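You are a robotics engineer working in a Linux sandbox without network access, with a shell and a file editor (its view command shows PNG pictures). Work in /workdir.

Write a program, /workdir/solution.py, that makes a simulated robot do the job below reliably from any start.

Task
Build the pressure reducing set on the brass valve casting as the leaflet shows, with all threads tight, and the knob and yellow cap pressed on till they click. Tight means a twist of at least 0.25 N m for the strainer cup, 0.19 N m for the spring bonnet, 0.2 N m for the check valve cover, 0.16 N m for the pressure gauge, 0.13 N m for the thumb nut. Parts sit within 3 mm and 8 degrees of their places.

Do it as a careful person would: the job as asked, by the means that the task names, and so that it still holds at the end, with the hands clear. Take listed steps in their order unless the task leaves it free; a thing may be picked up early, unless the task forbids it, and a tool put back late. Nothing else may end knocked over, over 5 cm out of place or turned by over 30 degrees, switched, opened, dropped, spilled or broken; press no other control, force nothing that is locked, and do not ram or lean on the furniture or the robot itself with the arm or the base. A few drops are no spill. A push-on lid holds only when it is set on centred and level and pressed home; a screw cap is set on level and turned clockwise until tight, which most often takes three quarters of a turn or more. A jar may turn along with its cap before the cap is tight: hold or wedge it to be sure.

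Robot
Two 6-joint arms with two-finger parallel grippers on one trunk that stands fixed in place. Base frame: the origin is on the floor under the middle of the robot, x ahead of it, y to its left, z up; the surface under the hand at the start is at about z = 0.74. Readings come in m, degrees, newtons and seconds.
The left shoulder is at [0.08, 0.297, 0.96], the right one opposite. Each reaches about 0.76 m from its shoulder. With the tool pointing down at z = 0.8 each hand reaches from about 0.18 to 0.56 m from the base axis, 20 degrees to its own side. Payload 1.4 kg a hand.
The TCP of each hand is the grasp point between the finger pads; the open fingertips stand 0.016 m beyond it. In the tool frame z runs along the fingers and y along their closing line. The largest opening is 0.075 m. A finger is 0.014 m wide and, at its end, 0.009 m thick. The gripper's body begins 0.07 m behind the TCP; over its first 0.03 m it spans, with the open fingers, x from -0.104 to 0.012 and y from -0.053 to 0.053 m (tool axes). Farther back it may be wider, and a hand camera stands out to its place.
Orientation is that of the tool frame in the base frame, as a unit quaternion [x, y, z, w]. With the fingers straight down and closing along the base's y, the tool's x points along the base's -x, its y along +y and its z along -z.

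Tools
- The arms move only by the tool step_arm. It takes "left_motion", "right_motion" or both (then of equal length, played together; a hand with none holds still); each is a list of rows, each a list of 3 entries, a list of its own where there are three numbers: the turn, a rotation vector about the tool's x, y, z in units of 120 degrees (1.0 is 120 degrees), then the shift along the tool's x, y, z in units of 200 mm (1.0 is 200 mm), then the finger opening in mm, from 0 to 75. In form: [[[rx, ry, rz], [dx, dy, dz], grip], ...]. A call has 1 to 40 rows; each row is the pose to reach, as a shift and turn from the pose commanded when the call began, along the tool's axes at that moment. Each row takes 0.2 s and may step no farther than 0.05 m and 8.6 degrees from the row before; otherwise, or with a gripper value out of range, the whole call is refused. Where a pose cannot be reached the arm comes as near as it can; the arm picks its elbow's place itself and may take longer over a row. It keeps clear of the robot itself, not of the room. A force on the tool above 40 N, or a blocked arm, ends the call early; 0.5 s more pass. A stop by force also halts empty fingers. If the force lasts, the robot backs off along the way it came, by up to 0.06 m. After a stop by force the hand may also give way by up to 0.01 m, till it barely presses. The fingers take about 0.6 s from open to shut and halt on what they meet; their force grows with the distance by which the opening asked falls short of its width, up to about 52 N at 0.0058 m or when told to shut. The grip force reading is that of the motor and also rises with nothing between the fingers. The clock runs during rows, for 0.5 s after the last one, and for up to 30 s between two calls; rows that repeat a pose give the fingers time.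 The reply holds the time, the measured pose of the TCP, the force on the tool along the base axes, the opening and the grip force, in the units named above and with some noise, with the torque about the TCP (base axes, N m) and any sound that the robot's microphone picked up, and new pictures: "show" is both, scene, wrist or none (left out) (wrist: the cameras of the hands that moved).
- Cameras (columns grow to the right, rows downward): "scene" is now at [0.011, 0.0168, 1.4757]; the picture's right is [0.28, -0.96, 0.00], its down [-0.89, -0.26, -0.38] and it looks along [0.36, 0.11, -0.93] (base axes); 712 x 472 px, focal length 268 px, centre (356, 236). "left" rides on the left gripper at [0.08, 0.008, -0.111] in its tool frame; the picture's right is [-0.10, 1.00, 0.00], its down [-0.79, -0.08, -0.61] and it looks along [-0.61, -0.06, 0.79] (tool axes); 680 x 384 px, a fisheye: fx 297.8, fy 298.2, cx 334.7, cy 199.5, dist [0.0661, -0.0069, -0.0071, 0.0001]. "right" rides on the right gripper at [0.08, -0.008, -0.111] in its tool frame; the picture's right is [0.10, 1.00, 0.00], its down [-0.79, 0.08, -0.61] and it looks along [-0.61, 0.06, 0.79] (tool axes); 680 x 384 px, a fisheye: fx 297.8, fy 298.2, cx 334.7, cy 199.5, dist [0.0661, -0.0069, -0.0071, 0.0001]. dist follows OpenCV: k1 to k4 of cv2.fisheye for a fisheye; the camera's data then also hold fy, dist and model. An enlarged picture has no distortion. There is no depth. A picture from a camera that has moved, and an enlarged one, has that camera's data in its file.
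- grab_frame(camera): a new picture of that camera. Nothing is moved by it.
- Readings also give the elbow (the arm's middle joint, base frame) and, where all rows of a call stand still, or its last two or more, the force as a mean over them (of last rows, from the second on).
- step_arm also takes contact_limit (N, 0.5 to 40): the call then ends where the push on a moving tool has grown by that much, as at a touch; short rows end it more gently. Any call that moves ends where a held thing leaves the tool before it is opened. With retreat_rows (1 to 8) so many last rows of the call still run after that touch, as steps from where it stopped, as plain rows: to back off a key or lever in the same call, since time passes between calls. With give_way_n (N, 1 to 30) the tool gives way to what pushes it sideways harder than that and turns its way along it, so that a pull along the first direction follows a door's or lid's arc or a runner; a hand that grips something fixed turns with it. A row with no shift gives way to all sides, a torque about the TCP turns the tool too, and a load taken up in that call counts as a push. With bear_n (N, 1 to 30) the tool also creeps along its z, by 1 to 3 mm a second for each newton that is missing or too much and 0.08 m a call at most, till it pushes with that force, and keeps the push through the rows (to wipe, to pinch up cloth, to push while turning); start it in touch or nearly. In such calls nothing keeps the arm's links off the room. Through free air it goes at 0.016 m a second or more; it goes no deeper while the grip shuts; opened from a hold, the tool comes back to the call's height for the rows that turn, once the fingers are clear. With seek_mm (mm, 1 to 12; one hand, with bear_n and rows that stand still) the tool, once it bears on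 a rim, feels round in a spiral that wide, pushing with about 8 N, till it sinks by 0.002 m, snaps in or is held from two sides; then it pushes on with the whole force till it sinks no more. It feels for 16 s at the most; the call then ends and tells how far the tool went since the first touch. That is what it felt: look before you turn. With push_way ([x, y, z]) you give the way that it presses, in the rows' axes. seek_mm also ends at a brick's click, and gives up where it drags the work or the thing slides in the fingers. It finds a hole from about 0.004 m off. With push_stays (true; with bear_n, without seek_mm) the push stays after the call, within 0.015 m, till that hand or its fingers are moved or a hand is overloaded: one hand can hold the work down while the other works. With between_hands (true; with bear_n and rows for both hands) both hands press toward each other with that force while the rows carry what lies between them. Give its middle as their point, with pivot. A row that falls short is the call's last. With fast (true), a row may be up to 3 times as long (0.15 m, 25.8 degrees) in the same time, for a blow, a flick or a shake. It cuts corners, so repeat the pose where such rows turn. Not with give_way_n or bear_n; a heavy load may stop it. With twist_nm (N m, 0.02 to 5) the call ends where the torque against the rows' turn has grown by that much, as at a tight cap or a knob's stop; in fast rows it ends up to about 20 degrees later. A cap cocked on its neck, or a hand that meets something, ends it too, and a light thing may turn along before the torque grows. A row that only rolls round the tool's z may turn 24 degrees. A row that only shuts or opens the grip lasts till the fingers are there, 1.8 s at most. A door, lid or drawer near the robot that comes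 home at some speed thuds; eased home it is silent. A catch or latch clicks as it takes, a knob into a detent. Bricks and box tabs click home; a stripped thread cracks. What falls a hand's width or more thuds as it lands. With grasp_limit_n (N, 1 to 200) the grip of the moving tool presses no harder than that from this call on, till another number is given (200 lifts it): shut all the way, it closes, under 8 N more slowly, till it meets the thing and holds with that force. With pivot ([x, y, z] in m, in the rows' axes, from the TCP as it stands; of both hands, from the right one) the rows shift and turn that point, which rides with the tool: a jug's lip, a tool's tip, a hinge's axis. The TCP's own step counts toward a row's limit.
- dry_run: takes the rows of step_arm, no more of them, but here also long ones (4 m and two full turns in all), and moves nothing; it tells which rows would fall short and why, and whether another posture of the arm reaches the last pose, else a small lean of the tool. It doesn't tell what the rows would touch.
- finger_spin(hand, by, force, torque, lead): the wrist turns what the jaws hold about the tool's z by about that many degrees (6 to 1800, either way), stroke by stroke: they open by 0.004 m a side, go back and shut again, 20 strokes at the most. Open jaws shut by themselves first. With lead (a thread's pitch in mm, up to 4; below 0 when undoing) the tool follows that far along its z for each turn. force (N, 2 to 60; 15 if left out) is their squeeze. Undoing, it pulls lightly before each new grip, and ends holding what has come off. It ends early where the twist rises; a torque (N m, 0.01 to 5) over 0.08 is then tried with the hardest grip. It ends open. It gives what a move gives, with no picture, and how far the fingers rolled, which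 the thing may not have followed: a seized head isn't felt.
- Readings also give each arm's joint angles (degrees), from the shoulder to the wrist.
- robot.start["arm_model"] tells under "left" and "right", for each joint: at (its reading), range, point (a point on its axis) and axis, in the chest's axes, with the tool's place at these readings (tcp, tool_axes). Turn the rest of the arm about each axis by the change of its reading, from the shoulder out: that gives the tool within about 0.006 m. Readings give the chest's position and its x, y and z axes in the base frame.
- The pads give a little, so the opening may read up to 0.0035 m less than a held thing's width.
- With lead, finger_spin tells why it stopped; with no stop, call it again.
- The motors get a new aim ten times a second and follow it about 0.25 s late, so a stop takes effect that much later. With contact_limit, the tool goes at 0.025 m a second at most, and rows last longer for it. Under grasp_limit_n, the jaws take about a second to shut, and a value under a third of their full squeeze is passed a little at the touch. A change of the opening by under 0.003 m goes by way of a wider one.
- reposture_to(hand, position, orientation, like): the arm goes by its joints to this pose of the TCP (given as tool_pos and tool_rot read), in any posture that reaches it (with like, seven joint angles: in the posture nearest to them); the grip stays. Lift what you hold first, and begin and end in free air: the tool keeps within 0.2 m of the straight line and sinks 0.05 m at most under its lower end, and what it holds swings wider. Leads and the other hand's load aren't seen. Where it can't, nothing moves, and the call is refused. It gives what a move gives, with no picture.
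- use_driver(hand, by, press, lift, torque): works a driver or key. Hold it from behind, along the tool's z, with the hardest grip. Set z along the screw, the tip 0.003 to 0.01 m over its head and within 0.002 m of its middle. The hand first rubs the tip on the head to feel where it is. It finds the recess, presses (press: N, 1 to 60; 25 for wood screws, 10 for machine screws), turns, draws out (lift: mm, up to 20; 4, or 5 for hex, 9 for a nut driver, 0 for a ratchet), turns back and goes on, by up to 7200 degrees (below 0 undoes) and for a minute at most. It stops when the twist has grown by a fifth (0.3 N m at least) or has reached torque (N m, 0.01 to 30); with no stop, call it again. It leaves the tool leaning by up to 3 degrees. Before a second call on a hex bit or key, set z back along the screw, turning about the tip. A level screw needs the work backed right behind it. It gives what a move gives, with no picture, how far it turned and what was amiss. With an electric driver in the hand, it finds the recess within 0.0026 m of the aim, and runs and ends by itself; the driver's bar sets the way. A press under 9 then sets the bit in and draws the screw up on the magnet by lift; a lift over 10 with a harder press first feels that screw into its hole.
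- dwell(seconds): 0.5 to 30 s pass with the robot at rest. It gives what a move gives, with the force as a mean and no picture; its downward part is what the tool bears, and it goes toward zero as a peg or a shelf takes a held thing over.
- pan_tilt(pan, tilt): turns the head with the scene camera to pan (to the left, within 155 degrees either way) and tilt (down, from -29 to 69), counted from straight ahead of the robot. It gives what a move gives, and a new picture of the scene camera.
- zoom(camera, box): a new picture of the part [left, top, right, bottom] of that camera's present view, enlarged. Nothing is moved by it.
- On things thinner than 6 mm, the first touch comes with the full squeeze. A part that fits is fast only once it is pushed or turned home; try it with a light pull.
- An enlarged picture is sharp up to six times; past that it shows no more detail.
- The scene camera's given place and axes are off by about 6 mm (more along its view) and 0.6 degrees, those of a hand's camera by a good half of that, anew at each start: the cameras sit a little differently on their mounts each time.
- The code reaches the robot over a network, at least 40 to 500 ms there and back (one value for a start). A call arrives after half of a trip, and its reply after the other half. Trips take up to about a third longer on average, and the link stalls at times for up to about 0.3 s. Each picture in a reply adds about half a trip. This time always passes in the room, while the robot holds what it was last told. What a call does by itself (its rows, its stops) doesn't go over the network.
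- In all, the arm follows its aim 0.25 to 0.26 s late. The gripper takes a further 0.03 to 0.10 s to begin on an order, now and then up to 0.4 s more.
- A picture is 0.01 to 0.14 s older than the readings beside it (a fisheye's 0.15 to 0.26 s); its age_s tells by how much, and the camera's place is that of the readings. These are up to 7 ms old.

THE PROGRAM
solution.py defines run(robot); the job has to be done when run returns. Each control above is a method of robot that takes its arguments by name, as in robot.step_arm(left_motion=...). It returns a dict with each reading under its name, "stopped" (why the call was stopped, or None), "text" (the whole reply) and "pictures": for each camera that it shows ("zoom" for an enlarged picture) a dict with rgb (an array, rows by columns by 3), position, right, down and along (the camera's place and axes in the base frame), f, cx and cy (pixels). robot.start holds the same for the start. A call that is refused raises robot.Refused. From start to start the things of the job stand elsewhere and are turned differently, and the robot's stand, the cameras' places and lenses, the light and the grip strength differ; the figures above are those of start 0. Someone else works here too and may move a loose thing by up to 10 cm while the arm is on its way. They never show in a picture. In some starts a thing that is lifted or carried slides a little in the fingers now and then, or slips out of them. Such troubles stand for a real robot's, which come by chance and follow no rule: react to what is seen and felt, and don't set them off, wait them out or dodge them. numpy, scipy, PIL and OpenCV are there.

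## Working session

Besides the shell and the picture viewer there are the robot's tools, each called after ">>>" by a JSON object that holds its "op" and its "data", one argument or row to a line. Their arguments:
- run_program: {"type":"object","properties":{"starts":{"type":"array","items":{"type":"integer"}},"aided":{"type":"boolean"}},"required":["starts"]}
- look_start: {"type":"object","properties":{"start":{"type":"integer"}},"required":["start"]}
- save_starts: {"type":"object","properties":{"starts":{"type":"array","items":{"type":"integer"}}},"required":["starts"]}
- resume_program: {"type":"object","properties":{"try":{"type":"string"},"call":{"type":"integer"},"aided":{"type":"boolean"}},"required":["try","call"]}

Start 0 reads:
t: 0.0
left_tool_pos: [0.3057, 0.2506, 0.9742]
left_tool_rot: [0.0, 1.0, 0.003, 0.002]
left_contact_force: [-0.7, -0.2, 0.4]
left_torque: [0.0, 0.0, -0.01]
left_grip_width: 0.0749
left_grasp_force: 0.1
left_joint angles: [9.9, 4.7, 0.0, 101.0, 74.2, 90.3, 9.9]
left_elbow: [0.1007, 0.2902, 1.2216]
right_tool_pos: [0.2697, -0.0334, 0.9759]
right_tool_rot: [-0.003, 1.0, 0.004, -0.001]
right_contact_force: [-0.1, 0.0, 0.4]
right_torque: [0.04, 0.01, -0.05]
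right_grip_width: 0.0749
right_grasp_force: 0.1
right_joint angles: [46.2, 21.1, 0.0, 80.4, 78.2, 89.6, 45.9]
right_elbow: [0.1403, -0.218, 1.2046]
chest position: [0.0, 0.0, 0.9601]
chest axes: [[1.0, 0.0004, 0.0], [-0.0004, 1.0, 0.0], [0.0, 0.0, 1.0]]
head pan, tilt: [16.4, 67.7]
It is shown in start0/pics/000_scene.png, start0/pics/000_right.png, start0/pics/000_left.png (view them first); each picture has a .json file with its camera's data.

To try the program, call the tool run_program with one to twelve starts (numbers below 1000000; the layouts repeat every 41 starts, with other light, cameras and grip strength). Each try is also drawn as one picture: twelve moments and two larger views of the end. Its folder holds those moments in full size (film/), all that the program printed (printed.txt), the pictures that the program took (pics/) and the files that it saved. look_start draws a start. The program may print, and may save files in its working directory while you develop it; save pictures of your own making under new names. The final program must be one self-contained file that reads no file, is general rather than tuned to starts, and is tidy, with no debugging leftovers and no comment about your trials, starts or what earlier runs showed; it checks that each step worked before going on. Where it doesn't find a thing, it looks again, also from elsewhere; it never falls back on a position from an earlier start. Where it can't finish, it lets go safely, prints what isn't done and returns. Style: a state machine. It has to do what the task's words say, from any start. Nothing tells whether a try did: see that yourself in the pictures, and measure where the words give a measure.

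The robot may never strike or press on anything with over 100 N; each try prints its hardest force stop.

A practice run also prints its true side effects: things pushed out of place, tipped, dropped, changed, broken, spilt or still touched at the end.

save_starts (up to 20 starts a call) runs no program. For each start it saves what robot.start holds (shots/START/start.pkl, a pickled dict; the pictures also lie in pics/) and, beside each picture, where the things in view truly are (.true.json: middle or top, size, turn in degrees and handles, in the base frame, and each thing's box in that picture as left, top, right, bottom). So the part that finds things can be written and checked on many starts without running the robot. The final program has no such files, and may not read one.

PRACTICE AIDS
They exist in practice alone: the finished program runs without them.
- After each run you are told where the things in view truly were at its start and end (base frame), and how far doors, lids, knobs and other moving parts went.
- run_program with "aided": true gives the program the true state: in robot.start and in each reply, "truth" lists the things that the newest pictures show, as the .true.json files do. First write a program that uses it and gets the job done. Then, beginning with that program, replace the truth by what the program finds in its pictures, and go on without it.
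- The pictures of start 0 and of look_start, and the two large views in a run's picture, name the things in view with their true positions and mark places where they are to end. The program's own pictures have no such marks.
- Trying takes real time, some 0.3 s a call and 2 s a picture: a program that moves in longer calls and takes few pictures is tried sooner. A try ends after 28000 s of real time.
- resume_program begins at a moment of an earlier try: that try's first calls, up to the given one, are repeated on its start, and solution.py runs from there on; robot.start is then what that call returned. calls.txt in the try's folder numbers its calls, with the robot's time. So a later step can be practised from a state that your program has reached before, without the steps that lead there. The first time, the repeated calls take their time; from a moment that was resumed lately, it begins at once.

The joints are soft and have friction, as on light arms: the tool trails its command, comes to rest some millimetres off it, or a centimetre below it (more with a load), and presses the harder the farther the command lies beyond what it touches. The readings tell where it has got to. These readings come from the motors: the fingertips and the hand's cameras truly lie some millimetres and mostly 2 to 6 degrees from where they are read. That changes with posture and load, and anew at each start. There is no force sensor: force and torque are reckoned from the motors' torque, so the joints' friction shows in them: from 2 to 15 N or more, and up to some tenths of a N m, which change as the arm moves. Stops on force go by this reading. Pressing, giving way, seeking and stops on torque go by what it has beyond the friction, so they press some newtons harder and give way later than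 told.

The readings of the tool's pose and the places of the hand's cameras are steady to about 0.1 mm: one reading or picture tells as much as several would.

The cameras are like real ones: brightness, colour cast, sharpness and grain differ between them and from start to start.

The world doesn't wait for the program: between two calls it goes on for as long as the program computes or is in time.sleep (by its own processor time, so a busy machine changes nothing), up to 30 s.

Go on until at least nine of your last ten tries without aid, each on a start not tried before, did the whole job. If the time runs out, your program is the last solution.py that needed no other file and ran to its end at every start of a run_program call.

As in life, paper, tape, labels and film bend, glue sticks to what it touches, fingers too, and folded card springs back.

```bash
cd /workdir; ls -laR . | head -50; cat start0/pics/*.json; nproc; free -g; python3 -c "import numpy, scipy, cv2, PIL, sys; print(sys.version, numpy.__version__, scipy.__version__, cv2.__version__, PIL.__version__)"; pip list 2>/dev/null
```

```text
.:
total 16
drwxr-xr-x  4 agent agent 4096 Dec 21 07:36 .
drwxr-xr-x 22 root  root  4096 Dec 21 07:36 ..
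drwxr-xr-x  2 agent agent 4096 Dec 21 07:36 pics
drwxr-xr-x  3 agent agent 4096 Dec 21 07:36 start0

./pics:
total 8
drwxr-xr-x 2 agent agent 4096 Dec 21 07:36 .
drwxr-xr-x 4 agent agent 4096 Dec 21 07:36 ..

./start0:
total 12
drwxr-xr-x 3 agent agent 4096 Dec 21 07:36 .
drwxr-xr-x 4 agent agent 4096 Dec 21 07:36 ..
drwxr-xr-x 2 agent agent 4096 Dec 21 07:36 pics

./start0/pics:
total 1252
drwxr-xr-x 2 agent agent   4096 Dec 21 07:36 .
drwxr-xr-x 3 agent agent   4096 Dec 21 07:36 ..
-rw-r--r-- 1 agent agent    276 Jan  1  1970 000_left.json
-rw-r--r-- 1 agent agent 386368 Jan  1  1970 000_left.png
-rw-r--r-- 1 agent agent    273 Jan  1  1970 000_right.json
-rw-r--r-- 1 agent agent 372495 Jan  1  1970 000_right.png
-rw-r--r-- 1 agent agent    196 Jan  1  1970 000_scene.json
-rw-r--r-- 1 agent agent 497743 Jan  1  1970 000_scene.png
{"position": [0.2262, 0.2576, 1.0848], "right": [0.0988, 0.9952, 0.0036], "down": [0.7848, -0.0801, 0.6145], "along": [0.6118, -0.0579, -0.7889], "f": 297.8, "cx": 334.7, "cy": 199.5, "fy": 298.2, "dist": [0.0661, -0.0069, -0.0071, 0.0001], "model": "fisheye", "age_s": 0.174}{"position": [0.1888, -0.0442, 1.0869], "right": [-0.101, 0.9949, 0.0072], "down": [0.788, 0.0756, 0.611], "along": [0.6074, 0.0673, -0.7915], "f": 297.8, "cx": 334.7, "cy": 199.5, "fy": 298.2, "dist": [0.0661, -0.0069, -0.0071, 0.0001], "model": "fisheye", "age_s": 0.173}{"position": [0.011, 0.0168, 1.4757], "right": [0.2828, -0.9592, 0.0], "down": [-0.8876, -0.2617, -0.379], "along": [0.3635, 0.1072, -0.9254], "f": 268.2, "cx": 356.0, "cy": 236.0, "age_s": 0.038}2
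               total        used        free      shared  buff/cache   available
Mem:               3           0           3           0           0           3
Swap:              0           0           0
3.13.15 (main, Aug  5 2026, 12:25:43) [GCC 15.3.0] 2.3.5 1.16.1 4.12.0 12.3.0
```

View /workdir/start0/pics/000_scene.png

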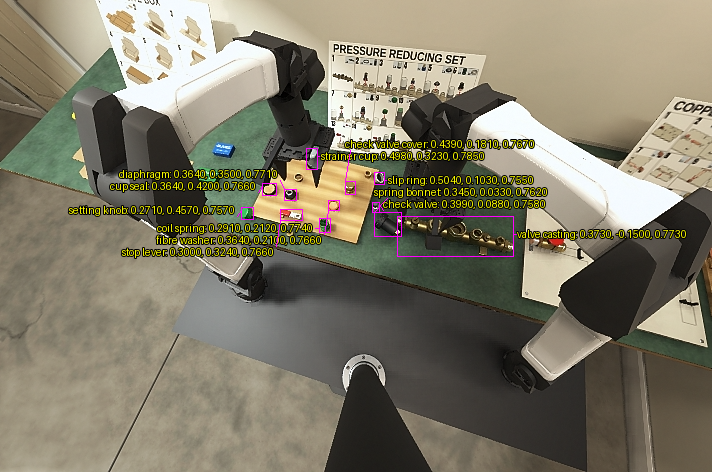

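View /workdir/start0/pics/000_right.png

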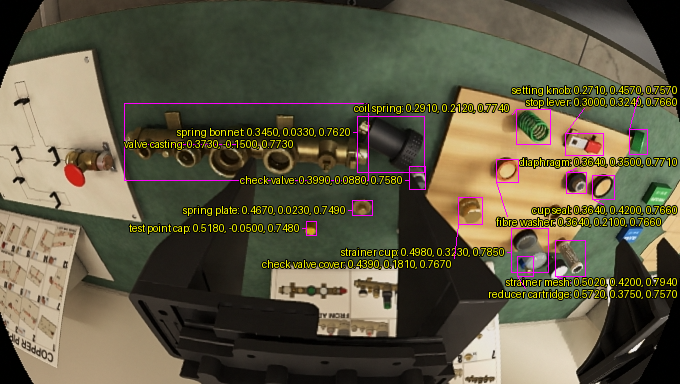

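View /workdir/start0/pics/000_left.png

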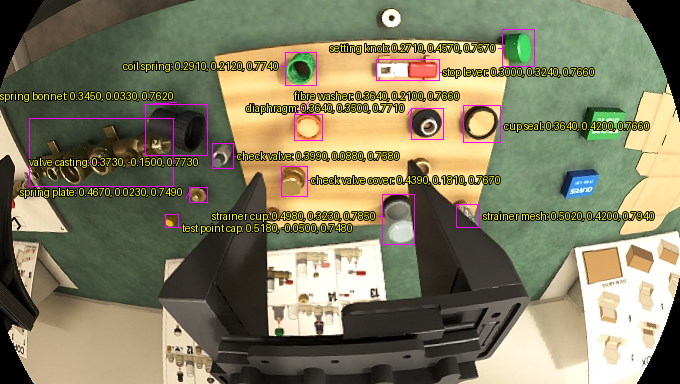

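>>> {"op": "save_starts", "data": {
  "starts": [0,1,2,3,4,5,6,7,8,9,10,11,12,13,14,15,16,17,18,19]
}}

```text
shots/0: start.pkl, pics/000_scene.true.json, pics/000_right.true.json, pics/000_left.true.json
shots/1: start.pkl, pics/000_scene.true.json, pics/000_right.true.json, pics/000_left.true.json
shots/2: start.pkl, pics/000_scene.true.json, pics/000_right.true.json, pics/000_left.true.json
shots/3: start.pkl, pics/000_scene.true.json, pics/000_right.true.json, pics/000_left.true.json
shots/4: start.pkl, pics/000_scene.true.json, pics/000_right.true.json, pics/000_left.true.json
shots/5: start.pkl, pics/000_scene.true.json, pics/000_right.true.json, pics/000_left.true.json
shots/6: start.pkl, pics/000_scene.true.json, pics/000_right.true.json, pics/000_left.true.json
shots/7: start.pkl, pics/000_scene.true.json, pics/000_right.true.json, pics/000_left.true.json
shots/8: start.pkl, pics/000_scene.true.json, pics/000_right.true.json, pics/000_left.true.json
shots/9: start.pkl, pics/000_scene.true.json, pics/000_right.true.json, pics/000_left.true.json
shots/10: start.pkl, pics/000_scene.true.json, pics/000_right.true.json, pics/000_left.true.json
shots/11: start.pkl, pics/000_scene.true.json, pics/000_right.true.json, pics/000_left.true.json
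shots/12: start.pkl, pics/000_scene.true.json, pics/000_right.true.json, pics/000_left.true.json
shots/13: start.pkl, pics/000_scene.true.json, pics/000_right.true.json, pics/000_left.true.json
shots/14: start.pkl, pics/000_scene.true.json, pics/000_right.true.json, pics/000_left.true.json
shots/15: start.pkl, pics/000_scene.true.json, pics/000_right.true.json, pics/000_left.true.json
shots/16: start.pkl, pics/000_scene.true.json, pics/000_right.true.json, pics/000_left.true.json
shots/17: start.pkl, pics/000_scene.true.json, pics/000_right.true.json, pics/000_left.true.json
shots/18: start.pkl, pics/000_scene.true.json, pics/000_right.true.json, pics/000_left.true.json
shots/19: start.pkl, pics/000_scene.true.json, pics/000_right.true.json, pics/000_left.true.json
```

>>> {"op": "look_start", "data": {
  "start": 1
}}

```text
t: 0.0
left_tool_pos: [0.2501, 0.4781, 1.0058]
left_tool_rot: [-0.002, 1.0, 0.007, 0.002]
left_contact_force: [0.7, -0.3, 0.3]
left_torque: [-0.03, -0.03, 0.0]
left_grip_width: 0.0749
left_grasp_force: 0.1
left_joint angles: [-37.0, 4.4, 0.0, 94.2, 80.8, 90.5, -36.8]
left_elbow: [0.0943, 0.3252, 1.2232]
right_tool_pos: [0.2659, -0.064, 0.9754]
right_tool_rot: [-0.002, 1.0, 0.0, 0.004]
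right_contact_force: [0.4, 0.3, -0.9]
right_torque: [0.0, 0.0, -0.03]
right_grip_width: 0.0748
right_grasp_force: 0.0
right_joint angles: [43.5, 15.4, 0.0, 88.0, 76.3, 90.3, 43.3]
right_elbow: [0.1263, -0.2353, 1.215]
chest position: [-0.0001, -0.0001, 0.9601]
chest axes: [[1.0, 0.0, 0.0], [0.0, 1.0, 0.0], [0.0, 0.0, 1.0]]
head pan, tilt: [0.2, 59.9]
pictures: runs/002_start1/pics/000_scene.png, runs/002_start1/pics/000_right.png, runs/002_start1/pics/000_left.png
```

```bash
cd /workdir; ls shots/0 shots/0/pics; cat shots/0/pics/000_scene.true.json; echo; python3 -c "
import pickle
d=pickle.load(open('shots/0/start.pkl','rb'))
for k,v in d.items():
    if k=='pictures':
        for c,p in v.items(): print(c,{a:(b if a!='rgb' else b.shape) for a,b in p.items()})
    else: print(k,':',v)
"
```

```text
shots/0:
pics
start.pkl

shots/0/pics:
000_left.json
000_left.png
000_left.true.json
000_right.json
000_right.png
000_right.true.json
000_scene.json
000_scene.png
000_scene.true.json
{"time_s": 0.0, "things": [{"name": "valve casting", "centre": [0.373, -0.15, 0.773], "size": [0.325, 0.072, 0.066], "yaw": -89.0, "tilt": 0, "foot_top_z": [0.74, 0.806], "box": [397, 216, 513, 256]}, {"name": "strainer mesh", "centre": [0.502, 0.42, 0.794], "size": [0.023, 0.023, 0.06], "yaw": -90.0, "tilt": 0, "foot_top_z": [0.764, 0.824]}, {"name": "cup seal", "centre": [0.364, 0.42, 0.766], "size": [0.042, 0.042, 0.004], "yaw": -90.0, "tilt": 0, "foot_top_z": [0.764, 0.768], "box": [262, 183, 276, 195]}, {"name": "reducer cartridge", "centre": [0.572, 0.375, 0.757], "size": [0.022, 0.022, 0.033], "yaw": 80.0, "tilt": 0, "foot_top_z": [0.74, 0.773]}, {"name": "diaphragm", "centre": [0.364, 0.35, 0.771], "size": [0.035, 0.035, 0.014], "yaw": -90.0, "tilt": 0, "foot_top_z": [0.764, 0.778], "box":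 [284, 189, 296, 200]}, {"name": "slip ring", "centre": [0.504, 0.103, 0.755], "size": [0.035, 0.035, 0.011], "yaw": 13.0, "tilt": 41, "foot_top_z": [0.737, 0.774], "box": [374, 172, 384, 184]}, {"name": "coil spring", "centre": [0.291, 0.212, 0.774], "size": [0.026, 0.026, 0.04], "yaw": 128.0, "tilt": 0, "foot_top_z": [0.754, 0.794], "box": [319, 218, 330, 232]}, {"name": "spring plate", "centre": [0.467, 0.023, 0.749], "size": [0.027, 0.027, 0.019], "yaw": 79.0, "tilt": 0, "foot_top_z": [0.74, 0.759]}, {"name": "check valve", "centre": [0.399, 0.088, 0.758], "size": [0.02, 0.02, 0.036], "yaw": 154.0, "tilt": 0, "foot_top_z": [0.74, 0.776], "box": [372, 202, 379, 212]}, {"name": "fibre washer", "centre": [0.364, 0.21, 0.766], "size": [0.032, 0.032, 0.004], "yaw": -90.0, "tilt": 0, "foot_top_z": [0.764, 0.768], "box": [328, 200, 339, 210]}, {"name": "stop lever", "centre": [0.3, 0.324, 0.766], "size": [0.065, 0.017, 0.012], "yaw": -90.0, "tilt": 0, "foot_top_z": [0.76, 0.772], "box": [280, 209, 302, 220]}, {"name": "strainer cup", "centre": [0.498, 0.323, 0.785], "size": [0.043, 0.043, 0.061], "yaw": 14.0, "tilt": 0, "foot_top_z": [0.754, 0.815], "box": [306, 148, 317, 169]}, {"name": "spring bonnet", "centre": [0.345, 0.033, 0.762], "size": [0.05, 0.05, 0.073], "yaw": -18.0, "tilt": 99, "foot_top_z": [0.729, 0.795], "box": [374, 212, 401, 236]}, {"name": "setting knob", "centre": [0.271, 0.457, 0.757], "size": [0.033, 0.033, 0.018], "yaw": 42.0, "tilt": 36, "foot_top_z": [0.737, 0.777], "box": [241, 207, 253, 219]}, {"name": "check valve cover", "centre": [0.439, 0.181, 0.767], "size": [0.032, 0.032, 0.027], "yaw": 100.0, "tilt": 0, "foot_top_z": [0.754, 0.781], "box": [345, 181, 355, 194]}, {"name": "test point cap", "centre": [0.518, -0.05, 0.748], "size": [0.016, 0.016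, 0.017], "yaw": -39.0, "tilt": 0, "foot_top_z": [0.74, 0.757]}]}
stopped : None
text : t: 0.0
left_tool_pos: [0.3057, 0.2506, 0.9742]
left_tool_rot: [0.0, 1.0, 0.003, 0.002]
left_contact_force: [-0.7, -0.2, 0.4]
left_torque: [0.0, 0.0, -0.01]
left_grip_width: 0.0749
left_grasp_force: 0.1
left_joint angles: [9.9, 4.7, 0.0, 101.0, 74.2, 90.3, 9.9]
left_elbow: [0.1007, 0.2902, 1.2216]
right_tool_pos: [0.2697, -0.0334, 0.9759]
right_tool_rot: [-0.003, 1.0, 0.004, -0.001]
right_contact_force: [-0.1, 0.0, 0.4]
right_torque: [0.04, 0.01, -0.05]
right_grip_width: 0.0749
right_grasp_force: 0.1
right_joint angles: [46.2, 21.1, 0.0, 80.4, 78.2, 89.6, 45.9]
right_elbow: [0.1403, -0.218, 1.2046]
chest position: [0.0, 0.0, 0.9601]
chest axes: [[1.0, 0.0004, 0.0], [-0.0004, 1.0, 0.0], [0.0, 0.0, 1.0]]
head pan, tilt: [16.4, 67.7]
t : 0.0
left_tool_pos : [0.3057, 0.2506, 0.9742]
left_tool_rot : [0.0, 1.0, 0.003, 0.002]
left_contact_force : [-0.7, -0.2, 0.4]
left_torque : [0.0, 0.0, -0.01]
left_grip_width : 0.0749
left_grasp_force : 0.1
left_joint angles : [9.9, 4.7, 0.0, 101.0, 74.2, 90.3, 9.9]
left_elbow : [0.1007, 0.2902, 1.2216]
right_tool_pos : [0.2697, -0.0334, 0.9759]
right_tool_rot : [-0.003, 1.0, 0.004, -0.001]
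right_contact_force : [-0.1, 0.0, 0.4]
right_torque : [0.04, 0.01, -0.05]
right_grip_width : 0.0749
right_grasp_force : 0.1
right_joint angles : [46.2, 21.1, 0.0, 80.4, 78.2, 89.6, 45.9]
right_elbow : [0.1403, -0.218, 1.2046]
chest position : [0.0, 0.0, 0.9601]
chest axes : [[1.0, 0.0004, 0.0], [-0.0004, 1.0, 0.0], [0.0, 0.0, 1.0]]
head pan, tilt : [16.4, 67.7]
scene {'position': array([0.011 , 0.0168, 1.4757]), 'right': array([ 0.2828, -0.9592,  0.    ]), 'down': array([-0.8876, -0.2617, -0.379 ]), 'along': array([ 0.3635,  0.1072, -0.9254]), 'f': 268.2, 'cx': 356.0, 'cy': 236.0, 'age_s': 0.038, 'rgb': (472, 712, 3)}
right {'position': array([ 0.1888, -0.0442,  1.0869]), 'right': array([-0.101 ,  0.9949,  0.0072]), 'down': array([0.788 , 0.0756, 0.611 ]), 'along': array([ 0.6074,  0.0673, -0.7915]), 'f': 297.8, 'cx': 334.7, 'cy': 199.5, 'fy': 298.2, 'dist': array([ 0.0661, -0.0069, -0.0071,  0.0001]), 'model': 'fisheye', 'age_s': 0.173, 'rgb': (384, 680, 3)}
left {'position': array([0.2262, 0.2576, 1.0848]), 'right': array([0.0988, 0.9952, 0.0036]), 'down': array([ 0.7848, -0.0801,  0.6145]), 'along': array([ 0.6118, -0.0579, -0.7889]), 'f': 297.8, 'cx': 334.7, 'cy': 199.5, 'fy': 298.2, 'dist': array([ 0.0661, -0.0069, -0.0071,  0.0001]), 'model': 'fisheye', 'age_s': 0.174, 'rgb': (384, 680, 3)}
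arm_model : {'left': {'at': [9.86, 4.66, 0.0, 101.02, 74.22, 90.28, 9.85], 'range': [[-148.0, 173.0], [-88.0, 118.0], [0.0, 0.0], [2.0, 175.0], [-88.0, 88.0], [2.0, 178.0], [-118.0, 118.0]], 'point': [[0.06, 0.3, -0.0409], [0.0797, 0.2966, 0.0], [0.0797, 0.2966, 0.0], [0.1008, 0.2929, 0.2631], [0.3492, 0.2497, 0.2547], [0.3882, 0.243, 0.1808], [0.3494, 0.2499, 0.1454]], 'axis': [[0.0, 0.0, -1.0], [0.1712, 0.9852, 0.0], [0.0, 0.0, 0.0], [0.1712, 0.9852, 0.0], [0.1712, 0.9852, 0.0], [0.9852, -0.1712, 0.0019], [-0.0026, -0.0044, 1.0]], 'slides': [False, False, False, False, False, False, False], 'tcp': [0.3058, 0.2505, 0.0143], 'tool_axes': [[-1.0, 0.0001, -0.0026], [0.0001, 1.0, 0.0044], [0.0026, 0.0044, -1.0]]}, 'right': {'at': [46.22, 21.13, 0.0, 80.43, 78.2, 89.57, 45.94], 'range': [[-148.0, 173.0], [-88.0, 118.0], [0.0, 0.0], [2.0, 175.0], [-88.0, 88.0], [2.0, 178.0], [-118.0, 118.0]], 'point': [[0.06, -0.3, -0.0409], [0.0738, -0.2855, 0.0], [0.0738, -0.2855, 0.0], [0.1397, -0.2168, 0.2462], [0.3141, -0.0348, 0.2559], [0.3416, -0.0061, 0.1821], [0.3142, -0.0343, 0.1466]], 'axis': [[0.0, 0.0, 1.0], [-0.722, 0.6919, 0.0], [0.0, 0.0, 0.0], [-0.722, 0.6919, 0.0], [-0.722, 0.6919, 0.0], [-0.6919, -0.722, -0.0042], [-0.0026, 0.0082, -1.0]], 'slides': [False, False, False, False, False, False, False], 'tcp': [0.2699, -0.0335, 0.0158], 'tool_axes': [[-1.0, -0.005, 0.0025], [-0.0049, 1.0, 0.0083], [-0.0026, 0.0082, -1.0]]}}
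```

View /workdir/runs/002_start1/pics/000_scene.png

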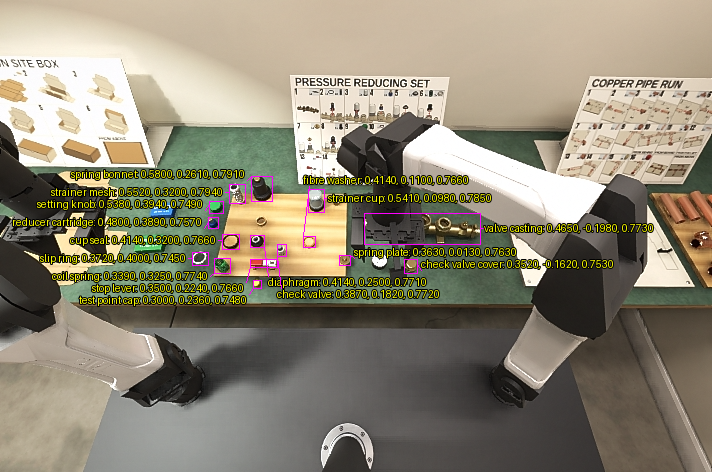

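```bash
cd /workdir; cat > solution.py <<'EOF'
import numpy as np
from PIL import Image
def run(robot):
    print(robot.start.get('truth'))
    r=robot.reposture_to(hand='right',position=[0.2,-0.5,1.0],orientation=[0,1,0,0]); print(r['text'])
    r=robot.reposture_to(hand='left',position=[0.15,0.6,1.0],orientation=[0,1,0,0]); print(r['text'])
    r=robot.pan_tilt(pan=0,tilt=45); print(r['text'])
    print(r.keys())
    print(r.get('truth'))
    p=r['pictures']['scene']
    def proj(X):
        d=np.array(X)-p['position']; z=d@p['along']
        return p['cx']+p['f']*(d@p['right'])/z, p['cy']+p['f']*(d@p['down'])/z
    r=robot.zoom(camera='scene',box=[270,120,470,270]); print(r['text'])
    print({k:v for k,v in r['pictures']['zoom'].items() if k!='rgb'}, r['pictures']['zoom']['rgb'].shape)
    for x in (285,335,385):
        for y in (140,180,220):
            r=robot.zoom(camera='scene',box=[x,y,x+80,y+53])
    for x in (180,270,360,450):
        for y in (240,300):
            r=robot.zoom(camera='scene',box=[x,y,x+118,y+78])
EOF
```

```text
(no output)
```

>>> {"op": "run_program", "data": {
  "starts": [1],
  "aided": true
}}

```text
start 1: the program ran to its end; ended at 8 s after 21 calls; force stops 0; side effects: none; picture: runs/003_start1/film.png
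truly, at the start (base frame, m): valve casting middle [0.465, -0.198, 0.773], turned 86.0 degrees; strainer mesh middle [0.552, 0.32, 0.794], turned -90.0 degrees; cup seal middle [0.414, 0.32, 0.766], turned -90.0 degrees; reducer cartridge middle [0.48, 0.389, 0.757], turned 51.0 degrees; diaphragm middle [0.414, 0.25, 0.771], turned -90.0 degrees; slip ring middle [0.372, 0.4, 0.745], turned -157.0 degrees; coil spring middle [0.339, 0.325, 0.774], turned -102.0 degrees; spring plate middle [0.363, 0.013, 0.763], turned -54.0 degrees; check valve middle [0.387, 0.182, 0.772], turned -28.0 degrees; fibre washer middle [0.414, 0.11, 0.766], turned -90.0 degrees; stop lever middle [0.35, 0.224, 0.766], turned -90.0 degrees; strainer cup middle [0.541, 0.098, 0.785], turned 9.0 degrees; spring bonnet middle [0.58, 0.261, 0.791], turned 46.0 degrees; setting knob middle [0.538, 0.394, 0.749], turned 76.0 degrees; check valve cover middle [0.352, -0.162, 0.753], turned 94.0 degrees; test point cap middle [0.3, 0.236, 0.748], turned 105.0 degrees
truly, at the end (base frame, m): valve casting middle [0.465, -0.198, 0.773], turned 86.0 degrees; strainer mesh middle [0.552, 0.32, 0.794], turned -90.0 degrees; cup seal middle [0.414, 0.32, 0.766], turned -90.0 degrees; reducer cartridge middle [0.48, 0.389, 0.757], turned 51.0 degrees; diaphragm middle [0.414, 0.25, 0.771], turned -90.0 degrees; slip ring middle [0.372, 0.4, 0.745], turned -157.0 degrees; coil spring middle [0.339, 0.325, 0.774], turned -102.0 degrees; spring plate middle [0.363, 0.013, 0.763], turned -54.0 degrees; check valve middle [0.387, 0.182, 0.772], turned -28.0 degrees; fibre washer middle [0.414, 0.11, 0.766], turned -90.0 degrees; stop lever middle [0.35, 0.224, 0.766], turned -90.0 degrees; strainer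 cup middle [0.541, 0.098, 0.785], turned 9.0 degrees; spring bonnet middle [0.58, 0.261, 0.791], turned 46.0 degrees; setting knob middle [0.538, 0.394, 0.749], turned 76.0 degrees; check valve cover middle [0.352, -0.162, 0.753], turned 94.0 degrees; test point cap middle [0.3, 0.236, 0.748], turned 105.0 degrees
oot_top_z': [0.74, 0.806]}, {'name': 'strainer mesh', 'centre': [0.552, 0.32, 0.794], 'size': [0.023, 0.023, 0.06], 'yaw': -90.0, 'tilt': 0, 'foot_top_z': [0.764, 0.824]}, {'name': 'cup seal', 'centre': [0.414, 0.32, 0.766], 'size': [0.042, 0.042, 0.004], 'yaw': -90.0, 'tilt': 0, 'foot_top_z': [0.764, 0.768]}, {'name': 'reducer cartridge', 'centre': [0.48, 0.389, 0.757], 'size': [0.022, 0.022, 0.033], 'yaw': 51.0, 'tilt': 0, 'foot_top_z': [0.74, 0.773]}, {'name': 'diaphragm', 'centre': [0.414, 0.25, 0.771], 'size': [0.035, 0.035, 0.014], 'yaw': -90.0, 'tilt': 0, 'foot_top_z': [0.764, 0.778]}, {'name': 'slip ring', 'centre': [0.372, 0.4, 0.745], 'size': [0.035, 0.035, 0.011], 'yaw': -157.0, 'tilt': 0, 'foot_top_z': [0.74, 0.751]}, {'name': 'coil spring', 'centre': [0.339, 0.325, 0.774], 'size': [0.026, 0.026, 0.04], 'yaw': -102.0, 'tilt': 0, 'foot_top_z': [0.754, 0.794]}, {'name': 'spring plate', 'centre': [0.363, 0.013, 0.763], 'size': [0.027, 0.027, 0.019], 'yaw': -54.0, 'tilt': 0, 'foot_top_z': [0.754, 0.773]}, {'name': 'check valve', 'centre': [0.387, 0.182, 0.772], 'size': [0.02, 0.02, 0.036], 'yaw': -28.0, 'tilt': 0, 'foot_top_z': [0.754, 0.79]}, {'name': 'fibre washer', 'centre': [0.414, 0.11, 0.766], 'size': [0.032, 0.032, 0.004], 'yaw': -90.0, 'tilt': 0, 'foot_top_z': [0.764, 0.768]}, {'name': 'stop lever', 'centre': [0.35, 0.224, 0.766], 'size': [0.065, 0.017, 0.012], 'yaw': -90.0, 'tilt': 0, 'foot_top_z': [0.76, 0.772]}, {'name': 'strainer cup', 'centre':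 [0.541, 0.098, 0.785], 'size': [0.043, 0.043, 0.061], 'yaw': 9.0, 'tilt': 0, 'foot_top_z': [0.754, 0.815]}, {'name': 'spring bonnet', 'centre': [0.58, 0.261, 0.791], 'size': [0.05, 0.05, 0.073], 'yaw': 46.0, 'tilt': 0, 'foot_top_z': [0.754, 0.827]}, {'name': 'setting knob', 'centre': [0.538, 0.394, 0.749], 'size': [0.033, 0.033, 0.018], 'yaw': 76.0, 'tilt': 0, 'foot_top_z': [0.74, 0.758]}, {'name': 'check valve cover', 'centre': [0.352, -0.162, 0.753], 'size': [0.032, 0.032, 0.027], 'yaw': 94.0, 'tilt': 0, 'foot_top_z': [0.74, 0.767]}, {'name': 'test point cap', 'centre': [0.3, 0.236, 0.748], 'size': [0.016, 0.016, 0.017], 'yaw': 105.0, 'tilt': 0, 'foot_top_z': [0.74, 0.757]}]
3.15 times; it has an f, cx and cy of its own
{'position': array([ 3.9400e-02, -1.0000e-04,  1.5048e+00]), 'right': array([-0.001, -1.   ,  0.   ]), 'down': array([-7.081e-01,  7.000e-04, -7.061e-01]), 'along': array([ 7.061e-01, -7.000e-04, -7.081e-01]), 'f': 967.0, 'cx': 311.9, 'cy': 365.0, 'age_s': 0.027} (472, 712, 3)
```

```bash
cd /workdir; ls runs/003_start1 runs/003_start1/pics; head -c 3000 runs/003_start1/printed.txt | tail -c 1500; cat runs/003_start1/calls.txt
```

```text
runs/003_start1:
calls.txt
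film
film.png
pics
printed.txt
solution.py

runs/003_start1/pics:
000_left.json
000_left.png
000_right.json
000_right.png
000_scene.json
000_scene.png
003_scene.json
003_scene.png
004_zoom.json
004_zoom.png
005_zoom.json
005_zoom.png
006_zoom.json
006_zoom.png
007_zoom.json
007_zoom.png
008_zoom.json
008_zoom.png
009_zoom.json
009_zoom.png
010_zoom.json
010_zoom.png
011_zoom.json
011_zoom.png
012_zoom.json
012_zoom.png
013_zoom.json
013_zoom.png
014_zoom.json
014_zoom.png
015_zoom.json
015_zoom.png
016_zoom.json
016_zoom.png
017_zoom.json
017_zoom.png
018_zoom.json
018_zoom.png
019_zoom.json
019_zoom.png
020_zoom.json
020_zoom.png
021_zoom.json
021_zoom.png
5, 0.017, 0.012], 'yaw': -90.0, 'tilt': 0, 'foot_top_z': [0.76, 0.772]}, {'name': 'strainer cup', 'centre': [0.541, 0.098, 0.785], 'size': [0.043, 0.043, 0.061], 'yaw': 9.0, 'tilt': 0, 'foot_top_z': [0.754, 0.815]}, {'name': 'spring bonnet', 'centre': [0.58, 0.261, 0.791], 'size': [0.05, 0.05, 0.073], 'yaw': 46.0, 'tilt': 0, 'foot_top_z': [0.754, 0.827]}, {'name': 'setting knob', 'centre': [0.538, 0.394, 0.749], 'size': [0.033, 0.033, 0.018], 'yaw': 76.0, 'tilt': 0, 'foot_top_z': [0.74, 0.758]}, {'name': 'check valve cover', 'centre': [0.352, -0.162, 0.753], 'size': [0.032, 0.032, 0.027], 'yaw': 94.0, 'tilt': 0, 'foot_top_z': [0.74, 0.767]}, {'name': 'test point cap', 'centre': [0.3, 0.236, 0.748], 'size': [0.016, 0.016, 0.017], 'yaw': 105.0, 'tilt': 0, 'foot_top_z': [0.74, 0.757]}]
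t: 1.9
left_tool_pos: [0.2502, 0.4779, 1.0058]
left_tool_rot: [-0.002, 1.0, 0.008, 0.002]
left_contact_force: [0.7, -0.6, 0.3]
left_torque: [0.01, -0.01, 0.01]
left_grip_width: 0.0749
left_grasp_force: 0.1
left_joint angles: [-36.9, 4.4, 0.0, 94.2, 80.7, 90.5, -36.8]
left_elbow: [0.0943, 0.3252, 1.2232]
right_tool_pos: [0.2024, -0.5033, 0.9998]
right_tool_rot: [0.001, 1.0, -0.008, 0.001]
right_contact_force: [2.8, -2.5, 1.6]
right_torque: [-0.03, 0.02, -0.02]
right_grip_width: 0.0748
right_grasp_force: 0.0
right_joint angles: [-47.1, 0.4, 0.0, 99.8, 79.2, 90.6, -47.0]
right_elbow: [0.0765, -0.3161, 1.2227]
chest position: [-0.0001, -0.0001, 0.9601]
chest axes: [[1.0, -0.0001, 0.0], [0.0001, 1.0, 01 1.9 s reposture_to
2 3.0 s reposture_to
3 4.3 s pan_tilt
4 4.5 s zoom
5 4.7 s zoom
6 4.9 s zoom
7 5.1 s zoom
8 5.2 s zoom
9 5.4 s zoom
10 5.7 s zoom
11 5.8 s zoom
12 6.0 s zoom
13 6.2 s zoom
14 6.4 s zoom
15 6.6 s zoom
16 6.8 s zoom
17 7.0 s zoom
18 7.1 s zoom
19 7.3 s zoom
20 7.5 s zoom
21 7.7 s zoom
```

View /workdir/runs/003_start1/film.png

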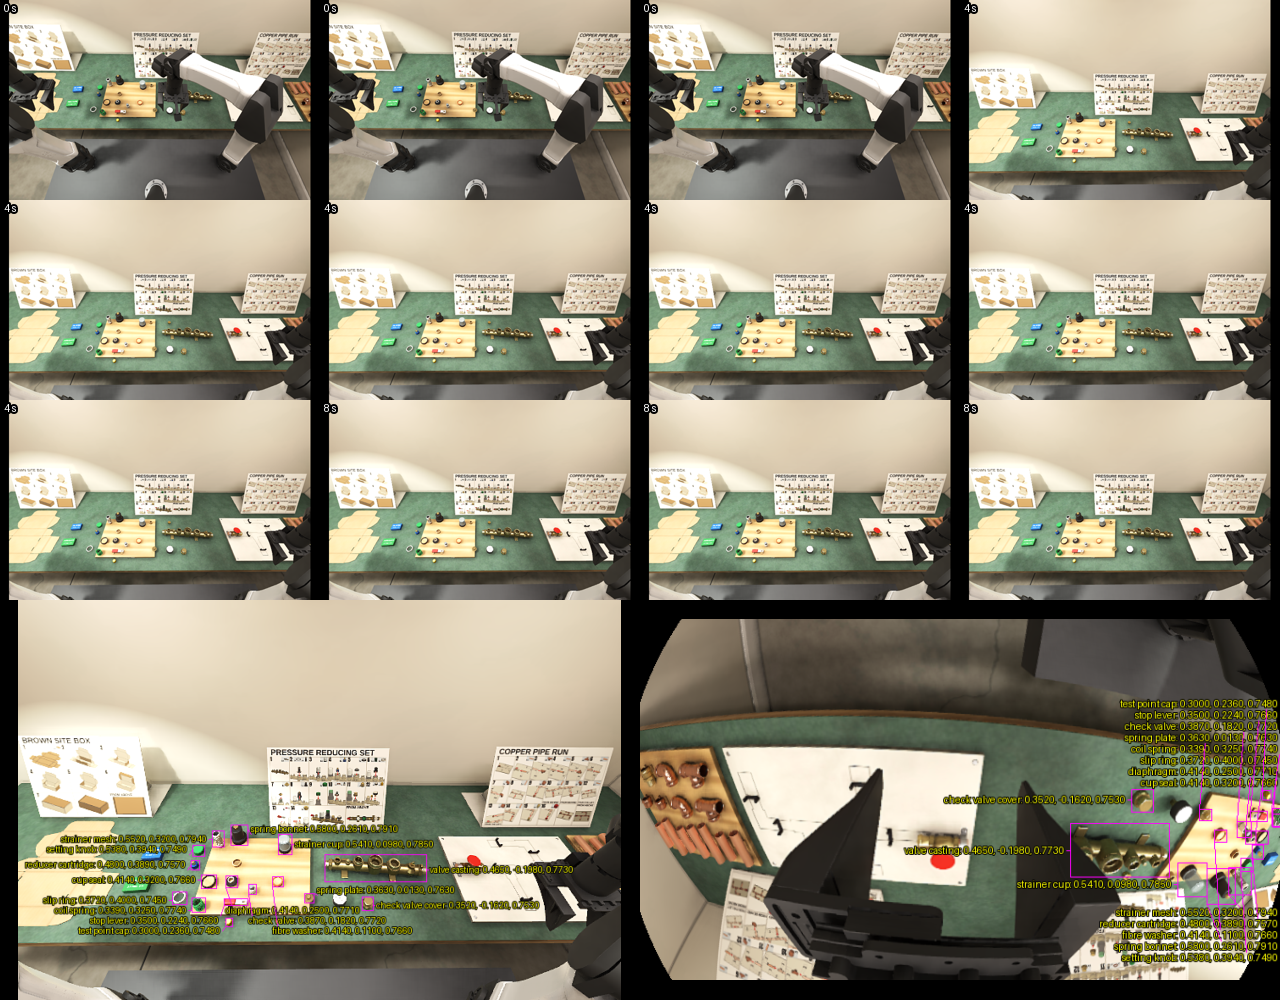

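View /workdir/runs/003_start1/pics/004_zoom.png

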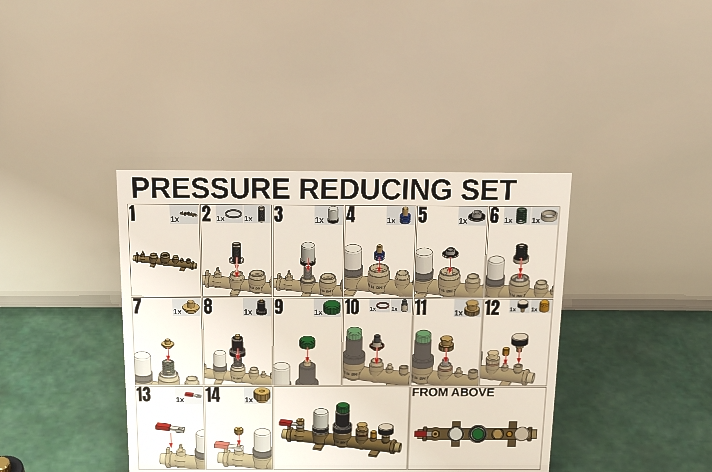

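View /workdir/runs/003_start1/pics/006_zoom.png

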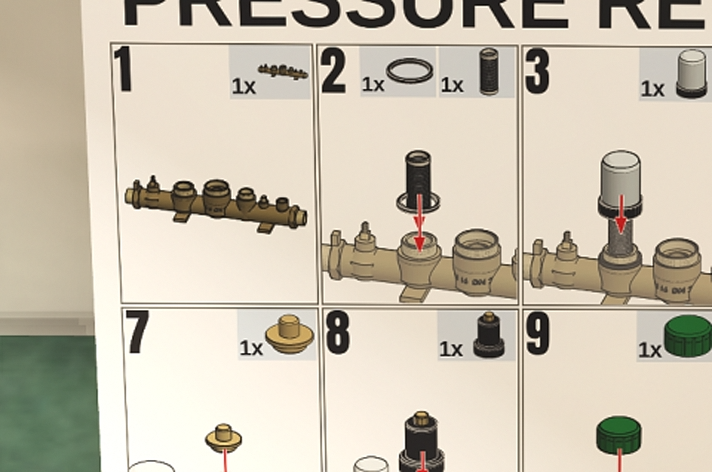

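```bash
cd /workdir; mkdir -p tmp; cat > mont.py <<'EOF'
import sys
from PIL import Image, ImageDraw
def mont(files,out,cols=2,scale=1.0,label=True):
    ims=[Image.open(f).convert('RGB') for f in files]
    ims=[i.resize((int(i.width*scale),int(i.height*scale)),Image.LANCZOS) for i in ims]
    w=max(i.width for i in ims);h=max(i.height for i in ims)
    rows=(len(ims)+cols-1)//cols
    M=Image.new('RGB',(w*cols,h*rows))
    d=ImageDraw.Draw(M)
    for k,i in enumerate(ims):
        M.paste(i,((k%cols)*w,(k//cols)*h))
        if label: d.text(((k%cols)*w+2,(k//cols)*h+2),files[k].split('/')[-1][:-4],fill=(255,255,0))
    M.save(out)
if __name__=='__main__':
    mont(sys.argv[4:],sys.argv[1],int(sys.argv[2]),float(sys.argv[3]))
EOF
P=runs/003_start1/pics; python3 mont.py tmp/a.png 2 1 $P/009_zoom.png $P/012_zoom.png $P/007_zoom.png $P/010_zoom.png;  python3 mont.py tmp/b.png 2 1 $P/014_zoom.png $P/016_zoom.png $P/018_zoom.png $P/013_zoom.png
```

```text
(no output)
```

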